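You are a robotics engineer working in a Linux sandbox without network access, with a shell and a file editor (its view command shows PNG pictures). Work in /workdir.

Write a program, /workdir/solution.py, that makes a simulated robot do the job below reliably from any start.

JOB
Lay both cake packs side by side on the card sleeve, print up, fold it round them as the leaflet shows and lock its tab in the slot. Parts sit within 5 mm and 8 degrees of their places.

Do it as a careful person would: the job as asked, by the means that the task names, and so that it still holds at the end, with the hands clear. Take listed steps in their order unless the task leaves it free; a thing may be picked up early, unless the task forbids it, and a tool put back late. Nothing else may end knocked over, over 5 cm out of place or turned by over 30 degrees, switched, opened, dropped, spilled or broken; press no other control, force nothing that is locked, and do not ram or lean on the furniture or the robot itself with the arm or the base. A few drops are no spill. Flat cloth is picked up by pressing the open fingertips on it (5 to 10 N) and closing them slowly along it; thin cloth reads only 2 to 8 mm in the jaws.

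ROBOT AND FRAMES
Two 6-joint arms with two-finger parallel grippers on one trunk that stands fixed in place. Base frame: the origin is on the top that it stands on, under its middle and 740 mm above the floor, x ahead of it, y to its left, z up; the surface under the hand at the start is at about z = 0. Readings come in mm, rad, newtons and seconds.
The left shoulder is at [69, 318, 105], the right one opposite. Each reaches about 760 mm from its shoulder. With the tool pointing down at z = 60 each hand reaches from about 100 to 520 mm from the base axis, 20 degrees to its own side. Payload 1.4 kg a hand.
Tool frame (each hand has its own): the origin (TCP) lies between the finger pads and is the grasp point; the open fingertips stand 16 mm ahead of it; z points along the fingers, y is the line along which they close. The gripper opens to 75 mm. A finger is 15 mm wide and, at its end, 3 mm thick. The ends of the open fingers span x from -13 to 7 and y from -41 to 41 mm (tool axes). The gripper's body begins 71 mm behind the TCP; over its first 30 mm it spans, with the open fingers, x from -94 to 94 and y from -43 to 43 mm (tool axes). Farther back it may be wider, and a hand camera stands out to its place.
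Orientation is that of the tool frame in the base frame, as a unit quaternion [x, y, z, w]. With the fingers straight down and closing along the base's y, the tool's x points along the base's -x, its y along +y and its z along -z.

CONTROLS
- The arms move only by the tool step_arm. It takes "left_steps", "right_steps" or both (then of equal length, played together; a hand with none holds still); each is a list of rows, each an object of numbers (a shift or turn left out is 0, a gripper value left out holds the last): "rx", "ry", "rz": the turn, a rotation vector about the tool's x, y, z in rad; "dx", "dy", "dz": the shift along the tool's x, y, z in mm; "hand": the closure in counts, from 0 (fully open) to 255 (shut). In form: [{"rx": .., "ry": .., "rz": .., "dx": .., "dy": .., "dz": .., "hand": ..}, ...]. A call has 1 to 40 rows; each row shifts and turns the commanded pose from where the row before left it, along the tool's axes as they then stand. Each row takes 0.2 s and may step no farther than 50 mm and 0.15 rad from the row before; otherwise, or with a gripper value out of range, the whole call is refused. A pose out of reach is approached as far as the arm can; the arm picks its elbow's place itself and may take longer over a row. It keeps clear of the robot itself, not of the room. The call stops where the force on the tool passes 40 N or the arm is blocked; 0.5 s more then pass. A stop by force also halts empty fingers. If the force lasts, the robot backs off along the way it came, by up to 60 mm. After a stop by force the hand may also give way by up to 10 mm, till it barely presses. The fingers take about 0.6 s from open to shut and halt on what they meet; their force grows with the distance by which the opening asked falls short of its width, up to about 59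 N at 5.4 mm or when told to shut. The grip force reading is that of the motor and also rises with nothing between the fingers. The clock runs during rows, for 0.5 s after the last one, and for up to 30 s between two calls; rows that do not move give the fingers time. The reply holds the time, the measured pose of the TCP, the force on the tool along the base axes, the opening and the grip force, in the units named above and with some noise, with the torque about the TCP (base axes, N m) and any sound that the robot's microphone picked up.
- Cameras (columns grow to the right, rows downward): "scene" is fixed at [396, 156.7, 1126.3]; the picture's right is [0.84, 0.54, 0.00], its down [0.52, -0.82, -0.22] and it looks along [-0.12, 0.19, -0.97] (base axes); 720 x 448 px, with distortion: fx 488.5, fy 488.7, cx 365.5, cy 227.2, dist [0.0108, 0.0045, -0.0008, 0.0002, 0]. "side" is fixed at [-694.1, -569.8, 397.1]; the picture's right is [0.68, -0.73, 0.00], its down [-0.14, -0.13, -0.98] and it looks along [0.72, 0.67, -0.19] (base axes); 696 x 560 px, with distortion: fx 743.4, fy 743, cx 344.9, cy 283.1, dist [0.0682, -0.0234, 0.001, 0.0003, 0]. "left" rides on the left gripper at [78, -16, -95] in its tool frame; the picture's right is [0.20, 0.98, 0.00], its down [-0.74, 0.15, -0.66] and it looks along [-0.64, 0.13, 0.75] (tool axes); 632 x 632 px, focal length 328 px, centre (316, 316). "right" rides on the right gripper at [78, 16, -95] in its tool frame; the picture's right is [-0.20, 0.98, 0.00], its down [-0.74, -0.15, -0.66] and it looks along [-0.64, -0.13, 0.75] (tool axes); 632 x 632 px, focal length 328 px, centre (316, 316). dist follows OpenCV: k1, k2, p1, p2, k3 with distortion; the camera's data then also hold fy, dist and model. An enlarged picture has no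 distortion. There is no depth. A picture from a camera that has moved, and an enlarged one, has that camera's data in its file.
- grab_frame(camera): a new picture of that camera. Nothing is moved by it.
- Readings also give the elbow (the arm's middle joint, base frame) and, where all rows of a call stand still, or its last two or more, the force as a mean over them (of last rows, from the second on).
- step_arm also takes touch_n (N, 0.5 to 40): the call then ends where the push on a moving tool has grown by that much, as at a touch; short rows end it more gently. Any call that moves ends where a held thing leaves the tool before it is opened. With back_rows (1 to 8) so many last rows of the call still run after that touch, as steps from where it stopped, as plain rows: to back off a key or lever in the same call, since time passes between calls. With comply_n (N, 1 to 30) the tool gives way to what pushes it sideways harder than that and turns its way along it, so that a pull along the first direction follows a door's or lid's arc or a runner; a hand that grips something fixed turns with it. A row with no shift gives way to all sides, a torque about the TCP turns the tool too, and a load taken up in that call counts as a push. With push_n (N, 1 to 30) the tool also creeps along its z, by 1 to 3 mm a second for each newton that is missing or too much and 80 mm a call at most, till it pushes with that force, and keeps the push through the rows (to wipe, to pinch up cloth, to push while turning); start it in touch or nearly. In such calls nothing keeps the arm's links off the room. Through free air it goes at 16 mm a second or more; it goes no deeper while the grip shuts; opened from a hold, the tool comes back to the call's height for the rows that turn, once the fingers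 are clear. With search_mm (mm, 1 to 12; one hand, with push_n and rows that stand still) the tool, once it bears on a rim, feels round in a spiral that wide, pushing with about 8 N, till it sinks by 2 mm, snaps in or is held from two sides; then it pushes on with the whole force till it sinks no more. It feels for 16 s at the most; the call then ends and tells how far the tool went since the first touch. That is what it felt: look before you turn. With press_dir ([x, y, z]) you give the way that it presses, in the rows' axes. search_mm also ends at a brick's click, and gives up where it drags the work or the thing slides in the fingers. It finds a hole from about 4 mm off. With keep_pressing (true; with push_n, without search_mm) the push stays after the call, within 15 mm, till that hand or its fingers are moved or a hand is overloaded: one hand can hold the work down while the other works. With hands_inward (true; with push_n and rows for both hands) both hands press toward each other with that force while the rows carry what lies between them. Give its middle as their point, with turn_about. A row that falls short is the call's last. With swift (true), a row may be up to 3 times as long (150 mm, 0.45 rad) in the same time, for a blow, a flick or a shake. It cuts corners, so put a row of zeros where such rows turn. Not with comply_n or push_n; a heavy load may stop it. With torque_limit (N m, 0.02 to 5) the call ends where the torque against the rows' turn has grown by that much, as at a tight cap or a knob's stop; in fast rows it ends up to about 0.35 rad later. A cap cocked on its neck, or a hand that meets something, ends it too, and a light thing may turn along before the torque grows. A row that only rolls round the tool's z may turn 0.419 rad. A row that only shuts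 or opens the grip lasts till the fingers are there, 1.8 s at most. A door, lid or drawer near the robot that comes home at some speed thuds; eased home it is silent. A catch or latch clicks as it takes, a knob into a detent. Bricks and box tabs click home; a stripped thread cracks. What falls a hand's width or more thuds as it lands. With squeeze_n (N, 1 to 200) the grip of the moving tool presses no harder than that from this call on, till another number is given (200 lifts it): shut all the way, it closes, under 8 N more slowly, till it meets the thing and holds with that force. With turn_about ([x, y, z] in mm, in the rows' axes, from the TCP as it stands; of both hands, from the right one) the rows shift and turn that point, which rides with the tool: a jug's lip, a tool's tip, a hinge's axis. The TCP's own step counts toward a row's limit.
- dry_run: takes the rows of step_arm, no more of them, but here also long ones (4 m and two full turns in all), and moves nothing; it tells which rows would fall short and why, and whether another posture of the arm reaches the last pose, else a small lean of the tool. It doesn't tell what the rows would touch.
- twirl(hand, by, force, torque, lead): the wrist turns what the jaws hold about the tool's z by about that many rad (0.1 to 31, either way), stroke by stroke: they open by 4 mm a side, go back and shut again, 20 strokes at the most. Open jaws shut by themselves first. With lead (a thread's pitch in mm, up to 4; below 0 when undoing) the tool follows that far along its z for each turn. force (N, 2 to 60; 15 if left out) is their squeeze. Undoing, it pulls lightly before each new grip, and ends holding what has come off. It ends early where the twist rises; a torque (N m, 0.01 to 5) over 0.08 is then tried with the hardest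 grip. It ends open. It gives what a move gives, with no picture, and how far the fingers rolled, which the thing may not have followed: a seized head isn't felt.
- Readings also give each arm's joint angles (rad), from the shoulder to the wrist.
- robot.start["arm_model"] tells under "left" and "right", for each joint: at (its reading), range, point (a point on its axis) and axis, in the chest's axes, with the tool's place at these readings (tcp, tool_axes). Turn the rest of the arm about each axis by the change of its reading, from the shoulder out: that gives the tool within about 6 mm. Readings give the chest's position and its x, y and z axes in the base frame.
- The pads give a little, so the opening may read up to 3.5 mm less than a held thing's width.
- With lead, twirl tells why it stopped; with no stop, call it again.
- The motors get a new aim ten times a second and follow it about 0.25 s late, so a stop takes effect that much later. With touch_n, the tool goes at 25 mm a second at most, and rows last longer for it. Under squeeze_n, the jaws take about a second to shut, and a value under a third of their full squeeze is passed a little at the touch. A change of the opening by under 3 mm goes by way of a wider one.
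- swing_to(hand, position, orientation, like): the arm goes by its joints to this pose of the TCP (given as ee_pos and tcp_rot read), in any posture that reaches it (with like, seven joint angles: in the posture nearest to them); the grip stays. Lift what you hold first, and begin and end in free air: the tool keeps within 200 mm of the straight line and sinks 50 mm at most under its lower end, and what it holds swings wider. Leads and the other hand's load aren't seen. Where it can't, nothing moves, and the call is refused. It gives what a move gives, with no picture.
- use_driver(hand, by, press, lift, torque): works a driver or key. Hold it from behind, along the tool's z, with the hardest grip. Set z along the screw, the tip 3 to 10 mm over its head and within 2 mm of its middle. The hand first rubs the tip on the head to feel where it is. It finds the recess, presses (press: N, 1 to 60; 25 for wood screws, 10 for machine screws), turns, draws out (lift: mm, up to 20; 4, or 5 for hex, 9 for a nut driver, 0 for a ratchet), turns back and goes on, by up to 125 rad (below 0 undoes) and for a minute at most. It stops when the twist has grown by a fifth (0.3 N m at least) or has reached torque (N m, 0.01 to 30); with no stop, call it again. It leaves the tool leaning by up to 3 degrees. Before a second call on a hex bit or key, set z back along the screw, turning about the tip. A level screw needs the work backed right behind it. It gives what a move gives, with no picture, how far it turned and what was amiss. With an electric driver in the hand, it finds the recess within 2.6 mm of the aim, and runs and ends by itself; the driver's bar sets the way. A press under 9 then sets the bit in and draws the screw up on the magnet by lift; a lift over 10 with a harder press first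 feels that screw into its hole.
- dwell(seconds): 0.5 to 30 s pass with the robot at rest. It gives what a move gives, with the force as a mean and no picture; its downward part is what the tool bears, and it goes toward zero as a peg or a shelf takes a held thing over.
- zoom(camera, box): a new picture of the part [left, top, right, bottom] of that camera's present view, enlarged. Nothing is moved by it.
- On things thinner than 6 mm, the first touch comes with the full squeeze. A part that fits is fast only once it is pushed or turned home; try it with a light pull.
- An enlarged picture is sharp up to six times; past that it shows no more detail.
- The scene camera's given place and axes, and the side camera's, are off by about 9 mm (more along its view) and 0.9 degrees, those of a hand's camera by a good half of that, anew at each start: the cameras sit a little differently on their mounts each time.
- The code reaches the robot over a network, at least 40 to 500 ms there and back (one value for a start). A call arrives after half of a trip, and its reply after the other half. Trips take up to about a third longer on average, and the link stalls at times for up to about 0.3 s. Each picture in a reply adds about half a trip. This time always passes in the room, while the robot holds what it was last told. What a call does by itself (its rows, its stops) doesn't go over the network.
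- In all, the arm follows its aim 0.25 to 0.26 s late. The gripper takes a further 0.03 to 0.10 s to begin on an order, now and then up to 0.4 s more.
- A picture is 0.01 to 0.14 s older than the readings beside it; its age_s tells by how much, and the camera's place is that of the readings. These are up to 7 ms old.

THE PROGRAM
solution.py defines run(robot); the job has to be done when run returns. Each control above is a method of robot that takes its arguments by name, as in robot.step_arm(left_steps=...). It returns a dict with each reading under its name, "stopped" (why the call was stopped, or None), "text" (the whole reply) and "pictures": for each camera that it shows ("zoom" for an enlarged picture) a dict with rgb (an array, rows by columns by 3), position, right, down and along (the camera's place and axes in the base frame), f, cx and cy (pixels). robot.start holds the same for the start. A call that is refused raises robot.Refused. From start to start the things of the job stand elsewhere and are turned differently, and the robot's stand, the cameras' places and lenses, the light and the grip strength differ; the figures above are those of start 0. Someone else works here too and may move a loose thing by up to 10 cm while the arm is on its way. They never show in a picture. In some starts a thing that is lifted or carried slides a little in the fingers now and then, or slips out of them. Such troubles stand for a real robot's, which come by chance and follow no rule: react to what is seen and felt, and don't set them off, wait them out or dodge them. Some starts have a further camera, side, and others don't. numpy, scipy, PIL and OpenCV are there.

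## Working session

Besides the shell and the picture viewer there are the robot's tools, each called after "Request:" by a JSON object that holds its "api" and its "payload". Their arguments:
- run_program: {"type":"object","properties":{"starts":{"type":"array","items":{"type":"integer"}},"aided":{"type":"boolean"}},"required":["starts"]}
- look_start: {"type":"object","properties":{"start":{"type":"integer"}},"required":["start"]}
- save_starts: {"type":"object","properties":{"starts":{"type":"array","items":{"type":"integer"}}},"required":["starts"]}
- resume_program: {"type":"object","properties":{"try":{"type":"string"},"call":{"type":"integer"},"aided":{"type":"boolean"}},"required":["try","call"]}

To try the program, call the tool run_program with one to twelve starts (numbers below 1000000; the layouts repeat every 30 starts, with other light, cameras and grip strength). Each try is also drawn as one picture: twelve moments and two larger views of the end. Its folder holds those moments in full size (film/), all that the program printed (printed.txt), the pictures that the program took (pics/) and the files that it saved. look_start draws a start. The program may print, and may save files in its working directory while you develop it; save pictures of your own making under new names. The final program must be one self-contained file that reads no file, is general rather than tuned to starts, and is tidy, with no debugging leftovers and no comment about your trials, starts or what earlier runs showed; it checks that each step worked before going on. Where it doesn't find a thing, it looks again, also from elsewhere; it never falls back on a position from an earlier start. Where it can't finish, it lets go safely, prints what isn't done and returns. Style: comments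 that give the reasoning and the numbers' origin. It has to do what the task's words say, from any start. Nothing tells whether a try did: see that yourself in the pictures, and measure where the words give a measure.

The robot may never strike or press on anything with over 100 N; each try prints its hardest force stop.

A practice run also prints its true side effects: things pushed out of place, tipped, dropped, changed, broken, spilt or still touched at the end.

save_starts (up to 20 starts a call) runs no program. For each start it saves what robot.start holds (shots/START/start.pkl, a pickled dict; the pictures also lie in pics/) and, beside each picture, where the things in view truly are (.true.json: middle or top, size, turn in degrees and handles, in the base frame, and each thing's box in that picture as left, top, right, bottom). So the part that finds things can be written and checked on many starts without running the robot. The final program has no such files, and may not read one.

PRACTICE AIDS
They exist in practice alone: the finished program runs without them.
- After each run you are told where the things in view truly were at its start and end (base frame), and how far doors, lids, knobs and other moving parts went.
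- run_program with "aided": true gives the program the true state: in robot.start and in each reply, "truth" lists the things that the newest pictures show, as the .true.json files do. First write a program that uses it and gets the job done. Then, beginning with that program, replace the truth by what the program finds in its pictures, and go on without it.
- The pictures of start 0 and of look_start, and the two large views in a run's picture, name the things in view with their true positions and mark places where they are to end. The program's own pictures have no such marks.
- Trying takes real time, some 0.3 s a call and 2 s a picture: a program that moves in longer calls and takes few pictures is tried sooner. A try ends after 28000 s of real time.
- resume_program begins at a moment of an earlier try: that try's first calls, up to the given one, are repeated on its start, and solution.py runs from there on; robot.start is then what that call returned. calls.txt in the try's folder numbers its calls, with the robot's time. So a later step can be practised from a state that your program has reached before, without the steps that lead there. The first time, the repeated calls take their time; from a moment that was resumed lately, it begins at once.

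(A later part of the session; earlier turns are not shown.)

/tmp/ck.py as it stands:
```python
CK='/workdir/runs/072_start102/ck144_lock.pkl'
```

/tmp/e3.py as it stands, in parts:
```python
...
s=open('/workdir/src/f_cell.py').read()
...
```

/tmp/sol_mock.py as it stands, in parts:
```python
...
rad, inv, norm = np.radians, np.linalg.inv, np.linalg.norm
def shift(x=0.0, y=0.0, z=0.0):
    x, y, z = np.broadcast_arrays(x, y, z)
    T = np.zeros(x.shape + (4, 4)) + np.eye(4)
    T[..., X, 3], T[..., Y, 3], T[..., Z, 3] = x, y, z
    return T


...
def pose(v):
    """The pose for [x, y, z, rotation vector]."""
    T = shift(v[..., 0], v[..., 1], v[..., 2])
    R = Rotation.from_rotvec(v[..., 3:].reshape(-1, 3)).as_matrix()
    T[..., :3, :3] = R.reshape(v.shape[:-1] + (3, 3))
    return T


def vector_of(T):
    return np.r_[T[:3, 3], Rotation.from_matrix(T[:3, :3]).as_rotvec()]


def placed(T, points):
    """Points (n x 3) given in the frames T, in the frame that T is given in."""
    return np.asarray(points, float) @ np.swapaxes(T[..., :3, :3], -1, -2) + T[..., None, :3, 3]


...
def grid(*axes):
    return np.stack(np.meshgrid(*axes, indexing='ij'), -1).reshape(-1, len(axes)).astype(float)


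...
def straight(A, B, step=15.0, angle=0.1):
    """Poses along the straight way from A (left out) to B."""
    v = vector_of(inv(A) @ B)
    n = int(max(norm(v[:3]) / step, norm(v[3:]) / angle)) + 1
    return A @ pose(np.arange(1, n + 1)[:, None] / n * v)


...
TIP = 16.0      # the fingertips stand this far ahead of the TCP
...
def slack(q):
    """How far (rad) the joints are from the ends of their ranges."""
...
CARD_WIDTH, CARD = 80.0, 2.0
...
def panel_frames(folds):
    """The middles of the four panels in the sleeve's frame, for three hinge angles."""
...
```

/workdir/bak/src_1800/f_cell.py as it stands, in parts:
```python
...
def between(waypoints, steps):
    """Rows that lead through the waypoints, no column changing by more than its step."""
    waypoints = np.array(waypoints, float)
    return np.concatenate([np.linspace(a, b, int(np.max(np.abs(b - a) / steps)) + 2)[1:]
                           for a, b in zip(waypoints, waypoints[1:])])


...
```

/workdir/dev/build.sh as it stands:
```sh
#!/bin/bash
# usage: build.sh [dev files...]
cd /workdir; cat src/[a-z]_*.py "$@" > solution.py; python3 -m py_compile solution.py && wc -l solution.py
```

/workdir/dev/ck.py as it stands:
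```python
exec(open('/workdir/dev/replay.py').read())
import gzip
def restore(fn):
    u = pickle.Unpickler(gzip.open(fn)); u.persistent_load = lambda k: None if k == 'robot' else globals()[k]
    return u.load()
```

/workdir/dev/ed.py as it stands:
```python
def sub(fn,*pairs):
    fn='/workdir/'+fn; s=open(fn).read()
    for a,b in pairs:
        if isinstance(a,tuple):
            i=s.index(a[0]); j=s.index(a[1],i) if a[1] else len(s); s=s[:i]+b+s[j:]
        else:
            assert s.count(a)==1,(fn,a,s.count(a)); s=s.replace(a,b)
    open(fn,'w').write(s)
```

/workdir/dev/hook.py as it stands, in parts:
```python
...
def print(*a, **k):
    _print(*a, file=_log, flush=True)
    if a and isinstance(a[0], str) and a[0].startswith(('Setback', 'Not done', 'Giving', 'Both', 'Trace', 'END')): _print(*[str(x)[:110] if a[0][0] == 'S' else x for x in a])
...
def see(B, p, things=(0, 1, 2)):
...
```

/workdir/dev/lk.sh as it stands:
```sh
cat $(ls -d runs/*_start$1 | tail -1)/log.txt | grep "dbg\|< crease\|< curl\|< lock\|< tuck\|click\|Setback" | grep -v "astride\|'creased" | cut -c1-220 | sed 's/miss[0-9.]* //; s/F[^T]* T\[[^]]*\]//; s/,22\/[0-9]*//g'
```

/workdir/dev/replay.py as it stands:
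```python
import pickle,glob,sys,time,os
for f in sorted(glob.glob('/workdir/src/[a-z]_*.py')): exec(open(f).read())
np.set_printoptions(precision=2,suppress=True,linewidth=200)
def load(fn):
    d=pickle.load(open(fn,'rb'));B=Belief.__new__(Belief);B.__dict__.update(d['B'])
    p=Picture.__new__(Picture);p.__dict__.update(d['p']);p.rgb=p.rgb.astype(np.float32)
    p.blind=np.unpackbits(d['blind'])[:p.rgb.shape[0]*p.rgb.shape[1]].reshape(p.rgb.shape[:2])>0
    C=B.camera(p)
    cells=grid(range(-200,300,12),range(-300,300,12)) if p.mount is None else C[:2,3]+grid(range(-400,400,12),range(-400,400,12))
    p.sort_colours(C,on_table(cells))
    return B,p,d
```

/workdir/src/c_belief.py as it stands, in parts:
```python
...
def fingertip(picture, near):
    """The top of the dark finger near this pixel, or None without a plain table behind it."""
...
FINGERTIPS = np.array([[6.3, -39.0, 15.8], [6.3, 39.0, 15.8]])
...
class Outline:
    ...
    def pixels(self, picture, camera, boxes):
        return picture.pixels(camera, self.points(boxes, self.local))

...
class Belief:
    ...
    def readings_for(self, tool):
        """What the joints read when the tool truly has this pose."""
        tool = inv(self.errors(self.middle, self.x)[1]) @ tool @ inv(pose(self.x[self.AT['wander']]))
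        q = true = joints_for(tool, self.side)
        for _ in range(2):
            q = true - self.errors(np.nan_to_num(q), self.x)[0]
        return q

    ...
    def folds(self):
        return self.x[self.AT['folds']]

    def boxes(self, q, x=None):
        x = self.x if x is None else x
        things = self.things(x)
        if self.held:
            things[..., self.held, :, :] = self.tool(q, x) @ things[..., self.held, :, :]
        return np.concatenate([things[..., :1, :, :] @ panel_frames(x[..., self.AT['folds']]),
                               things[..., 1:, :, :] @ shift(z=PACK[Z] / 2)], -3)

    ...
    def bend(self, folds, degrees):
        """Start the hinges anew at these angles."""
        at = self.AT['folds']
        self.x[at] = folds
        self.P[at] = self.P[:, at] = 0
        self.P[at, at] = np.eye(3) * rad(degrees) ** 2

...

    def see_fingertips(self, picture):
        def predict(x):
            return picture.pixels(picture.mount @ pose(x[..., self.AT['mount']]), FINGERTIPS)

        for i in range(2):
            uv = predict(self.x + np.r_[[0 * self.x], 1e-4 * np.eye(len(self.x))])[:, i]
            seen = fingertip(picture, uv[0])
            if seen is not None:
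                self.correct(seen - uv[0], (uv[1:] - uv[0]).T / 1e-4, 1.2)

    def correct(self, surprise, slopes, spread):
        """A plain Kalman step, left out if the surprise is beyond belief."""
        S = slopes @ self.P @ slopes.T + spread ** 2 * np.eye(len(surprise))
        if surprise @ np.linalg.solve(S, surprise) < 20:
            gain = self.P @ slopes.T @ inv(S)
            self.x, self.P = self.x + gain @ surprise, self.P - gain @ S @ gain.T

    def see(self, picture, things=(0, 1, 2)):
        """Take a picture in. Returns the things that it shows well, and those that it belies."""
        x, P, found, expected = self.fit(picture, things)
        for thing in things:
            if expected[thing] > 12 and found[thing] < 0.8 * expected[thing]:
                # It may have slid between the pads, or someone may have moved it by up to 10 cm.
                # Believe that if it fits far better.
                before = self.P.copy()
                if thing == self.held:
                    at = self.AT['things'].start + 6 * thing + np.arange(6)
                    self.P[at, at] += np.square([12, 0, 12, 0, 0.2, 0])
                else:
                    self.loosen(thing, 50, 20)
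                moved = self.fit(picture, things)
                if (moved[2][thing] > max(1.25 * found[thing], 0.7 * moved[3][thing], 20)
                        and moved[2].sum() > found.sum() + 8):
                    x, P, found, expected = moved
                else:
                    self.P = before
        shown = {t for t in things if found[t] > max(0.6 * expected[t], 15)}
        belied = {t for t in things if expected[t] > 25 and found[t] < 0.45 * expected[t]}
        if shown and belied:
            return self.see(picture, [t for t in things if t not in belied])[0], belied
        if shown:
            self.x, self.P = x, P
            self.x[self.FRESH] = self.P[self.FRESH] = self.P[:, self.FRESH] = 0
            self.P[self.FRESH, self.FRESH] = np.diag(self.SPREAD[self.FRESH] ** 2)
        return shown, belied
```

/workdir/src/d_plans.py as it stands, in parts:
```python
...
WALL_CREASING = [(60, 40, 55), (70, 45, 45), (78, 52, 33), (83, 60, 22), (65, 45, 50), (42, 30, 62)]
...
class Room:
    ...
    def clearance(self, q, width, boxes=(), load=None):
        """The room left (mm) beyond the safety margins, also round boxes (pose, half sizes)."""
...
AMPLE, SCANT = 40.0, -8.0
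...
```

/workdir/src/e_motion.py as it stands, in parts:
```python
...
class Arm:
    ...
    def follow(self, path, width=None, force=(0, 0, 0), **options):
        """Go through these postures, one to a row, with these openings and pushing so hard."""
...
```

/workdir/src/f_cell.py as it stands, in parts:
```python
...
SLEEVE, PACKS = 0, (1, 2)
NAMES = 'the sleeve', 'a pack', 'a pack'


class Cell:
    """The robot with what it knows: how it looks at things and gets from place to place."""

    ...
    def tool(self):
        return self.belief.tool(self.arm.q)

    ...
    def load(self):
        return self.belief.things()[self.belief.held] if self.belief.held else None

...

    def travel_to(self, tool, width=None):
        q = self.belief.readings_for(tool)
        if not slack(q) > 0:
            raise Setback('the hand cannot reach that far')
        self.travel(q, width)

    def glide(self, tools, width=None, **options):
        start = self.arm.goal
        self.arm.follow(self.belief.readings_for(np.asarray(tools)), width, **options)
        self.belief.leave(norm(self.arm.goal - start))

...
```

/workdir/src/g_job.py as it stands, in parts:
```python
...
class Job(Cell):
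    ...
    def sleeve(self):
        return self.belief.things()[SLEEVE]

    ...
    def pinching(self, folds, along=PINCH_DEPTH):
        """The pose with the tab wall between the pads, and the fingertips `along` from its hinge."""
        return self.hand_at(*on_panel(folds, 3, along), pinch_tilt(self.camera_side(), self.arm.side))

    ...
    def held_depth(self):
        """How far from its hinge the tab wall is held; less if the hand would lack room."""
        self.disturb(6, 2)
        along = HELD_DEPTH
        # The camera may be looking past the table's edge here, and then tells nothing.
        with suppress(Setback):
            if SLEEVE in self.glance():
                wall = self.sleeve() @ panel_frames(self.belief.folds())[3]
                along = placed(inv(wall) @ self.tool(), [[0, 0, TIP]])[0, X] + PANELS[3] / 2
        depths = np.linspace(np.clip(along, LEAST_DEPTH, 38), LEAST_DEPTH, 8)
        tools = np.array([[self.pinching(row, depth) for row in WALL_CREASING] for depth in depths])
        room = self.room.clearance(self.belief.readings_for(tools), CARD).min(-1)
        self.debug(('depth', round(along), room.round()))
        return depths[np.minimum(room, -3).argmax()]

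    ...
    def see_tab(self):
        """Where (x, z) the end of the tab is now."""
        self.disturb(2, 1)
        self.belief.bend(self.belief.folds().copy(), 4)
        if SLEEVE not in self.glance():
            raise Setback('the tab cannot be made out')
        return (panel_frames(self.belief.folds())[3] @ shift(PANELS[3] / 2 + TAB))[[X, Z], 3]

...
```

```bash
cd /workdir; cat > /tmp/e.py <<'EOF'
import sys; sys.path.insert(0,'/workdir/dev')
from ed import sub
sub('src/f_cell.py',
("""NAMES = 'the sleeve', 'a pack', 'a pack'
""","""NAMES = 'the sleeve', 'a pack', 'a pack'
# Small turns of the hand about its fingertips (rotation vectors, in degrees).
EASINGS = grid(*[np.arange(-9, 10, 1.5)] * 3)
EASINGS = EASINGS[norm(EASINGS, axis=-1) < 10]
"""),
("""    def travel_to(self, tool, width=None):
        q = self.belief.readings_for(tool)
""","""    def postures(self, tools):
        \"\"\"The postures for these poses. Where a joint nears its end, the hand turns a little.\"\"\"
        # The wrist is often nearly straight. A degree at the fingertips then spares it up to five.
        postures = self.belief.readings_for(np.asarray(tools))
        turns = shift(z=TIP) @ pose(np.c_[0 * EASINGS, rad(EASINGS)]) @ shift(z=-TIP)
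        for i in np.flatnonzero(slack(postures) < 0.03):
            q = self.belief.readings_for(tools[i] @ turns)
            postures[i] = q[np.argmax(np.minimum(slack(q), 0.04) - norm(EASINGS, axis=-1) / 250)]
        return postures

    def travel_to(self, tool, width=None):
        q = self.postures([tool])[0]
"""),
("self.arm.follow(self.belief.readings_for(np.asarray(tools)), width, **options)","self.arm.follow(self.postures(tools), width, **options)"))
sub('src/g_job.py',
("""        tools = np.array([[self.pinching(row, depth) for row in WALL_CREASING] for depth in depths])
        room = self.room.clearance(self.belief.readings_for(tools), CARD).min(-1)
""","""        paths = [self.postures([self.pinching(row, depth) for row in WALL_CREASING]) for depth in depths]
        room = self.room.clearance(np.array(paths), CARD).min(-1)
"""),
("np.minimum(room, -3).argmax()","np.minimum(room, SCANT).argmax()"))
EOF
python3 /tmp/e.py; cat > /tmp/t4.py <<'EOF'
exec(open('/workdir/dev/ck.py').read())
np.set_printoptions(precision=2,linewidth=200)
for d,n in (('runs/078_start148',295),('runs/078_start148',469),('runs/078_start134',309)):
    c=restore(sorted(glob.glob(d+'/ck*_lock.pkl'))[0])
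    B,p,dd=load(d+f'/see{n}.pkl'); B.see(p,dd['things']); c.belief=B
    T=[c.pinching(r,30) for r in between(WALL_CREASING[:4],[2.5,3,6])]
    t0=time.process_time(); q=c.postures(T); print(d,n,time.process_time()-t0)
    for a,b in zip(T[1::2],q[1::2]):
        e=B.tool(b); print(b, '%.2f'%slack(b), np.degrees(inv(c.sleeve())[:3,:3]@a[:3,:3]@vector_of(inv(a)@e)[3:]).round(1), norm((e@shift(z=TIP)-a@shift(z=TIP))[:3,3]).round(1))
EOF
python3 /tmp/t4.py; for s in 141 165; do grep -B7 -A3 "Setback: stopped in row 31\|held back" runs/078_start$s/log.txt | grep -v "^   " | cut -c1-230; echo; done;  bash dev/lk.sh 144 | cut -c1-140 | sed -n 5,22p
```

```text
runs/078_start148 295 0.034771368999999996
[-0.03  0.43  1.61  1.02  2.85  0.17] 0.25 [-0.  0. -0.] 0.0
[0.   0.51 1.51 1.15 2.88 0.27] 0.23 [-0.  0. -0.] 0.0
[0.03 0.61 1.41 1.3  2.9  0.38] 0.21 [-0.  0. -0.] 0.0
[0.05 0.71 1.29 1.46 2.91 0.51] 0.08 [-0.  0. -0.] 0.0
[0.08 0.77 1.24 1.49 2.93 0.55] 0.05 [-0.4  0.  -1.4] 0.0
[0.1  0.8  1.24 1.43 2.93 0.5 ] 0.10 [ 0.2  1.1 -3.2] 0.0
runs/078_start148 469 0.08101195000000017
[-0.04  0.68  1.21  1.49  2.85  0.51] 0.05 [-0.  0. -0.] 0.0
[-0.02  0.71  1.18  1.49  2.86  0.49] 0.05 [ 0.5  1.1 -1.8] 0.0
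[0.01 0.75 1.15 1.48 2.86 0.46] 0.06 [ 1.   2.1 -3.5] 0.0
[0.04 0.78 1.15 1.45 2.91 0.46] 0.09 [-0.8  1.1 -6. ] 0.0
[0.05 0.84 1.07 1.47 2.88 0.44] 0.07 [ 1.4  3.2 -6.7] 0.0
[0.07 0.89 1.04 1.46 2.9  0.44] 0.07 [ 1.1  3.2 -8.1] 0.0
runs/078_start134 309 0.033808595999999635
[0.23 0.26 1.83 1.08 2.92 0.38] 0.19 [ 0. -0.  0.] 0.0
[0.27 0.35 1.75 1.22 2.94 0.5 ] 0.17 [ 0. -0.  0.] 0.0
[0.3  0.45 1.66 1.36 2.94 0.64] 0.16 [ 0. -0.  0.] 0.0
[0.32 0.55 1.57 1.49 2.95 0.76] 0.05 [ 0. -0.  0.] 0.0
[0.35 0.59 1.56 1.47 2.94 0.74] 0.07 [ 0.6  1.1 -1.7] 0.0
[0.38 0.65 1.52 1.49 2.96 0.79] 0.05 [ 0.2  1.1 -3.2] 0.0
52 travel miss 1.4 lag [-0.7 -6.4  9.7 -9.1 -3.6 -2.1] head [-1 -1  1 -1 -1 -1] err [ 2.9 -4.7  5.6 -7.5 -1.9  0.9]
53 see hand [0, 1, 2] ok[0, 1, 2] no[] [112  33  27]/[112  33  30] 0.3s jump[-1.  -0.4  0.5] B[172 433 -86] f[ 0  0 19] P(-112.4,117.1,20/177) P(-97.0,237.3,20/123)
53 > press [177s]
54 settle 1.5 -> 1.5 in 0
56 < press sunk 1.5 B[ 3.5 14.1  3.3] A[ 57.1 -16.8   3.8] w61.9 miss0.4 F[0.1, -1.5, 9.3]
58 restate 0.0 -> 1.1
Setback: stopped in row 31 (left hand): the force on the tool passed its limit at 40 N (the readings are from after the stop); the commanded pose is now the measured one
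58 > let_go [189s]
60 < let_go B[-1.9 10.3 49.5] A[ 58.9 -24.5  50.2] w70.1 miss1.4 F[0.0, -0.7, -0.7] T[180 548 -90] f[0, 0, 20] P(9.0,219.0,20/126) P(1.0,99.0,20/1)
61 travel miss 1.8 lag [ 0.6 -1.8 -5.1  2.3 -4.2  2.7] head [-1 -1 -1  1 -1  1] err [ 3.8  1.2 -2.8 -0.2 -2.3 -2.8]

101 settle 7.5 -> 1.8 in 1
103 < pick_up B[-235.8  -44.5   23.6] A[-233.2  -92.7   41.6] w51.5 miss13.5 F[-3.5, -1.9, -1.2] T[441 529 138] f[0, 0, 20] P(-231.7,-70.0,25/3 tilt11) P(34.0,-0.4,22/90)
105 restate 5.1 -> 4.4
105 travel miss 4.4 lag [  3.1  -3.6   0.3 -17.7  11.8  -1.7] head [-1 -1  1 -1  1 -1] err [  5.    0.5  -2.6 -12.8   8.6   2.8]
106 see hand [0, 1, 2] ok[2] no[1] [ 2  0 61]/[ 2  0 61] 0.8s jump[-1.   0.1  1. ] B[461 521 138] f[ 0  0 18] P(-9.8,135.7,40/17) P(33.4,-1.0,22/91)
109 settle 4.4 -> 1.2 in 2
Setback: the hand is held back
112 > let_go [300s]
113 > release [301s]
115 restate 0.0 -> 0.8

57 dbg stroke [-72.7  -4.5 -34.1] read [-72.4  -7.4 -33.7] true [-73.8 -11.3 -29. ] N12 way34 B[117.1  28.1  -2.2] A[148.  -25.9  -1.5] w62.
66 dbg stroke [108.  -71.9 -15.6] read [110.5 -68.9 -15.6] true [ 92.3 -67.9 -12. ] N12 way48 B[137.4  -1.7   0.4] A[199.3  -1.3   1.5] w61.
77 dbg stroke [152.   17.3 -17.5] read [154.2  19.7 -17.6] true [135.5  18.4 -15. ] N12 way48 B[134.7  -0.3   1.3] A[196.4  -0.1   2.2] w61.
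89 dbg stroke [62.1 26.  -2.1] read [67.1 28.8 -2. ] true [58.8 26.2 -1. ] N12 way0 B[65.2 -1.1  3.3] A[127.1  -0.7   4.2] w61.9  f[0, 0, 9]
146 dbg square [  2. -23.] true [254.4   8.2] B[-43.7   0.3  20.9] A[24.8  0.4 51.3] w75.0  f[0, 0, 9] P(-16.1,0.6) P(35.5,0.2)
161 dbg ('pinched', 0) B[208.1   2.4  91.4] A[209.    2.4  90.7] w1.1  f[15, 13, 22] P(-16.1,0.6) P(35.0,-0.6)
169 dbg ('depth', 37, array([66., 67., 68., 69., 71., 72., 73., 75.])) B[ 48.    0.5 163.1] A[ 48.5   0.5 164.3] w1.3  f[72, 13, 71] P(-16.1
179 < crease B[28.3 46.9 82.3] A[ 60.6  -8.3 121.6] w75.0  f[43, 22, 63] P(-16.6,0.1) P(34.1,-0.7)
183 dbg square [0] true [-75.3  26.2] B[-1.7 -1.6 56.4] A[-1.7 -1.6 56.4] w0.0  f[96, 75, 63] P(-19.7,0.9) P(30.5,-0.7)
186 dbg square [1] true [-74.6  22. ] B[-59.5  -1.6  72.6] A[ 4.5 -1.1 56.2] w66.1  f[96, 77, 63] P(-19.7,0.9) P(30.5,-0.7)
192 dbg tab [-44.8   8.  -46. ] true [-55.1   9. ] B[-55.6   1.   22.2] A[-7.1  0.8 52.3] w57.1  f[90, 86, 82] P(-19.7,0.9) P(30.5,-0.7)
194 dbg tab [-43.8   7.2 -46. ] true [-56.1   7.9] B[-56.7   1.2  22.2] A[-8.1  0.8 52.1] w57.1  f[91, 86, 81] P(-19.7,0.9) P(30.5,-0.7)
196 dbg tab [-42.9   4.9 -46. ] true [-59.1   6.6] B[-58.8   0.8  19.3] A[-7.2  0.  50.4] w60.3  f[90, 88, 75] P(-19.7,0.9) P(30.5,-0.7)
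198 dbg tab [-43.5   2.  -46. ] true [-60.8   4.7] B[-60.4   0.9  18.1] A[-6.3 -0.5 48.8] w62.2  f[89, 91, 70] P(-19.7,0.9) P(30.5,-0.7)
200 dbg tab [-43.5   3.9 -46. ] true [-60.3   7.6] B[-60.5   1.9  18.9] A[-6.4  0.3 49.6] w62.2  f[88, 90, 71] P(-19.7,0.9) P(30.5,-0.7)
202 dbg tab [-42.9   5.9 -46. ] true [-62.4   8.8] B[-62.3   0.7  20.2] A[-6.1 -0.4 50.9] w64.0  f[89, 88, 70] P(-19.7,0.9) P(30.5,-0.7)
204 dbg tab [-42.5   5.4 -46. ] true [-62.1   8.4] B[-63.5   0.5  20.1] A[-5.1 -0.6 50.6] w65.9  f[89, 89, 70] P(-19.7,0.9) P(30.5,-0.7)
206 dbg tab [-42.4   5.5 -46. ] true [-61.9   8.2] B[-63.1   1.2  20.6] A[-4.5 -0.1 50.7] w65.9  f[88, 89, 70] P(-19.7,0.9) P(30.5,-0.7)
```

```bash
cd /workdir; grep "^19[24] see\|^206 see\|^2[2-4][0-9] see" runs/078_start144/log.txt | cut -c1-150 | head -5; python3 - <<'EOF'
import cv2,numpy as np
ims=[cv2.resize(cv2.imread(f'/workdir/runs/078_start144/ov{n}.jpg')[60:420,130:490],(540,540)) for n in (192,206)]
cv2.imwrite('/workdir/dev/m.png',np.hstack(ims))
EOF
cat > /tmp/t5.py <<'EOF'
exec(open('/workdir/dev/replay.py').read())
import re
R=[]
for d in sorted(glob.glob('runs/07[2-9]_*')):
    if not os.path.exists(d+'/log.txt'): continue
    for l in open(d+'/log.txt'):
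        m=re.match(r'(\d+) dbg tab \[([^\]]*)\] true \[([^\]]*)\] B\[([^\]]*)\].*f\[([^\]]*)\]',l)
        if m:
            f=rad(np.array(m[5].split(','),float)); b=np.array(m[4].split(),float); T=panel_frames(f)[3]
            t=np.array(m[3].split(),float); s=np.array(m[2].split(),float)
            p=placed(inv(T),b[None])[0]; 
            # use the exact true tab end with the rounded slope
            off=-(b[[0,2]]-t)@T[[0,2],2]
            R.append((int(d[-3:]),int(m[1]),off,s[0]-t[0],t[1]))
R=np.array(R); print(len(R),np.percentile(R[:,2],[0,1,5,25,50,75,95,99,100]))
print('vision err',np.percentile(R[:,3],[0,1,5,25,50,75,90,95]))
print(R[(np.abs(R[:,2]-np.median(R[:,2]))>2.2)|(np.abs(R[:,3])>2.5)&(R[:,0]!=144)])
EOF
python3 /tmp/t5.py
```

```text
192 see hand [0, 1, 2] ok[0, 1, 2] no[] [89 18 28]/[108  19  28] 0.5s jump[-2.3  0.2 -0.4] B[457 505 123] f[91 85 97] P(-18.1,-0.3,22/90) P(30.8,-1.0,
194 see hand [0, 1, 2] ok[0, 1, 2] no[] [92 17 28]/[122  19  28] 1.2s jump[-1.5  0.3  0.2] B[457 507 123] f[92 84 99] P(-18.4,-0.4,22/90) P(30.8,-1.1,
206 see hand [0, 1, 2] ok[0, 2] no[] [76 13 27]/[103  19  27] 1.5s jump[ 0.1  0.7 -0. ] B[456 507 123] f[ 92  85 100] P(-18.5,-0.5,22/90) P(30.3,-1.4,
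220 see hand [0, 1, 2] ok[0, 2] no[] [83 15 26]/[113  42  26] 1.4s jump[ 0.1 -0.   0. ] B[455 507 123] f[92 85 99] P(-18.7,-0.8,22/90) P(29.9,-1.7,22/
222 see hand [0, 1, 2] ok[0, 2] no[1] [87  0 28]/[118   0  28] 2.3s jump[ 0.1  0.2 -0. ] B[456 507 123] f[92 85 99] P(-18.7,-0.8,22/90) P(29.9,-1.7,22Traceback (most recent call last):
  File "/tmp/t5.py", line 14, in <module>
    R.append((int(d[-3:]),int(m[1]),off,s[0]-t[0],t[1]))
              ~~~^^^^^^^^
ValueError: invalid literal for int() with base 10: 't98'
```

View /workdir/dev/m.png

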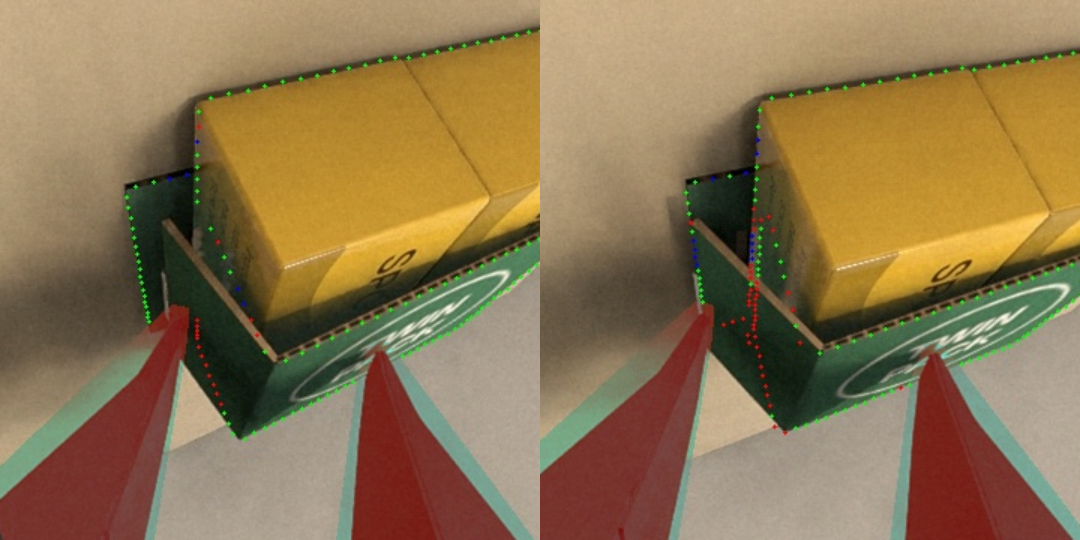

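```bash
cd /workdir; sed -i "s/int(d\[-3:\])/int(d.split('start')[1])/" /tmp/t5.py; python3 /tmp/t5.py
```

```text
292 [ 2.04  2.47  2.88  3.78  4.15  4.51  5.37  5.95 10.81]
vision err [-0.9  -0.8  -0.8  -0.5  -0.3  -0.1   0.39 18.75]
[[115.   242.    10.81  -0.6    0.7 ]]
```

```bash
cd /workdir; cat > /tmp/e.py <<'EOF'
import sys; sys.path.insert(0,'/workdir/dev')
from ed import sub
sub('src/c_belief.py',
(("    def see_fingertips(self, picture):","    def see(self, picture"),
'''    def see_fingertips(self, picture):
        for tip in FINGERTIPS[:, None]:
            def pixel(x):
                return picture.pixels(picture.mount @ pose(x[..., self.AT['mount']]), tip)[..., 0, :]

            seen = fingertip(picture, pixel(self.x))
            if seen is not None:
                self.correct(pixel, seen, 1.2)

    def feel_tab_wall(self, q, width):
        """Take in that the tab wall springs against the outer fingertip."""
        def gap(x):
            hand = inv(self.boxes(q, x)[..., 3, :, :]) @ self.tool(q, x)
            return -placed(hand, grid([0], [-width / 2, width / 2], [TIP]))[..., Z].min(-1)[..., None]

        # The slanting finger touches with its corner, so its middle is 4 mm from the card's.
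        self.correct(gap, 4.2, 1.5)

    def correct(self, function, value, spread):
        """A plain Kalman step for a function of the state; left out if it is beyond belief."""
        near = function(self.x + np.r_[[0 * self.x], 1e-4 * np.eye(len(self.x))])
        surprise, slopes = value - near[0], (near[1:] - near[0]).T / 1e-4
        S = slopes @ self.P @ slopes.T + spread ** 2 * np.eye(len(surprise))
        if surprise @ np.linalg.solve(S, surprise) < 20:
            gain = self.P @ slopes.T @ inv(S)
            self.x, self.P = self.x + gain @ surprise, self.P - gain @ S @ gain.T

'''))
sub('src/g_job.py',
("""        self.belief.bend(self.belief.folds().copy(), 4)
""","""        self.belief.bend(self.belief.folds().copy(), 4)
        # By sight alone, the wall could be taken for its mirror image in the glossy pack.
        self.belief.feel_tab_wall(self.arm.q, self.arm.width)
"""))
EOF
python3 /tmp/e.py; cat > /tmp/t6.py <<'EOF'
exec(open('/workdir/dev/replay.py').read())
import re
E=[]
for d in sys.argv[1:]:
    for l in open(d+'/log.txt'):
        m=re.match(r'(\d+) dbg tab \[([^\]]*)\] true \[([^\]]*)\].* w([\d.]+) ',l)
        if not m: continue
        n=int(m[1]); t=np.array(m[3].split(),float); s=np.array(m[2].split(),float)
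        if '144' in d and 196<n<236 and n%8: continue
        B,p,dd=load(d+f'/see{n:03d}.pkl'); end=lambda:(panel_frames(B.folds())[3] @ shift(23.5))[[0,2],3]
        B.feel_tab_wall(p.joints,float(m[4])); a=end(); B.see_fingertips(p) if False else 0
        r=B.see(p,dd['things']); E.append((n,s[0]-t[0],a[0]-t[0],end()[0]-t[0],end()[1]-t[1],0 in r[0]))
E=np.array(E); print(E[np.abs(E[:,1:4]).max(1)>4]); print(len(E),E[:,1:].mean(0),E[:,1:].std(0))
B,p,dd=load('runs/078_start144/see161.pkl' if os.path.exists('runs/078_start144/see161.pkl') else sorted(glob.glob('runs/078_start144/see*.pkl'))[2]); x=B.x.copy(); B.see_fingertips(p); print(np.abs(B.x-x).max())
EOF
python3 /tmp/t6.py runs/078_start144 runs/074_start115 runs/078_start14[569]; python3 - <<'EOF'
import pickle,numpy as np
np.set_printoptions(precision=2,suppress=True)
L,F=pickle.load(open('/workdir/runs/078_start141/lag.pkl','rb'))
for f in F:
    if 54<=f[0]<=60: print(f)
EOF
sed -n 56,60p runs/078_start141/calls.txt; ls runs/078_start141/film | head -20; grep "room leaflet" runs/078_start141/log.txt | tail -1 | cut -c1-220
```

```text
[[192.    10.3    4.71  -0.16   0.5    1.  ]
 [194.    12.3    7.96  -0.08   0.6    1.  ]
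 [196.    16.2    9.79  -0.14   0.49   1.  ]
 [200.    16.8   11.38  -0.81  -0.64   1.  ]
 [208.    19.3   13.2   -0.07   0.11   1.  ]
 [216.    19.    13.24   0.17  -1.62   1.  ]
 [224.    18.9   12.63  -0.21   0.08   1.  ]
 [232.    18.8   11.71  -0.12   0.08   1.  ]
 [236.    18.6   12.11  -0.36   0.04   1.  ]
 [238.    18.6   12.02  -0.2    0.06   1.  ]]
36 [ 4.44  3.02 -0.31  0.47  1.  ] [7.88 5.21 0.22 0.5  0.  ]
0.0
(54, 1, array([-0.66, -0.44,  2.55,  0.96,  1.43, -1.08]), array([-0.66, -0.44,  2.56,  0.94,  1.43, -1.08]), [-0.6, 0.2, 1.1], [0.0, 0.0, 0.02])
(55, 1, array([-0.67, -0.43,  2.57,  0.94,  1.42, -1.09]), array([-0.67, -0.41,  2.6 ,  0.92,  1.41, -1.09]), [0.1, -0.8, 9.4], [0.21, -0.12, 0.02])
(56, 1, array([-0.68, -0.43,  2.56,  0.94,  1.42, -1.1 ]), array([-0.67, -0.42,  2.59,  0.94,  1.41, -1.1 ]), [0.1, -1.5, 9.3], [0.28, -0.08, 0.03])
(57, 1, array([-1.08,  0.06,  2.17,  0.93,  1.37, -1.56]), array([-1.12,  0.16,  2.1 ,  0.82,  1.43, -1.63]), [-0.1, 0.2, 2.0], [-0.03, -0.01, 0.02])
(59, 1, array([-1.08,  0.06,  2.17,  0.92,  1.38, -1.56]), array([-1.08,  0.06,  2.16,  0.93,  1.37, -1.57]), [0.2, 0.5, -0.1], [0.02, 0.0, -0.02])
(60, 1, array([-1.1 ,  0.  ,  2.04,  1.11,  1.37, -1.59]), array([-1.11,  0.  ,  2.03,  1.12,  1.37, -1.59]), [0.0, -0.7, -0.7], [0.03, -0.01, 0.01])
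56 135.3 s step_arm
57 142.2 s step_arm
58 143.0 s swing_to
59 144.0 s step_arm
60 145.8 s step_arm
00_0s.png
01_26s.png
02_54s.png
03_86s.png
04_119s.png
05_167s.png
06_231s.png
07_292s.png
08_367s.png
09_419s.png
10_504s.png
11_570s.png
room leaflet [329.5 239.7] -93.0 edges [608. 456. 104. 776.] offsets [-0.4 -0.2  0.5  0.  -0.1 -1.5] shift [ 6.5  7.7 -1.8] true leaflet [329.2 233.7]
```

```bash
cd /workdir; grep -B5 -A12 "not stay curled" runs/078_start141/log.txt | grep -v "travel\|> " | cut -c1-175 | sed 's/P(.*//'; bash dev/build.sh dev/hook.py
```

```text
256 see hand [0, 1, 2] ok[0, 1, 2] no[] [66 68 45]/[69 70 45] 0.5s jump[2.5 2.2 0.3] B[159 624 175] f[46 18 20] 
        T[154 618 175] f[45, 18, 66] 
256 < see_folds B[23.7 50.8 78.9] A[ 59.5  -4.  115.4] w75.0 miss1.7 FNone T[154 618 175] f[45, 18, 66] 
Setback: the card does not stay curled
258 < let_go B[ 15.5  64.2 118.3] A[ 51.2   9.3 154.8] w75.0 miss2.1 F[-0.5, 0.0, -0.9] T[154 618 175] f[45, 18, 66] 
260 see hand [0, 1, 2] ok[0, 1, 2] no[] [126  67  46]/[128  68  46] 0.6s jump[ 0.9 -0.4  0.3] B[160 624 176] f[45 19 66] 
        T[154 618 175] f[45, 18, 66] 
265 dbg square [0] true [-72.   17.8] B[-3.2  0.2 56.2] A[-3.2  0.2 56.2] w0.0 miss1.7 FNone T[157 618 176] f[95, 79, 66] 
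267 see hand [0, 1, 2] ok[0, 2] no[] [102   7  21]/[102   7  21] 0.3s jump[ 5.8 -1.2  0.3] B[165 622 176] f[95 79 65] 
        T[157 618 175] f[95, 79, 66] 
2370 solution.py
```

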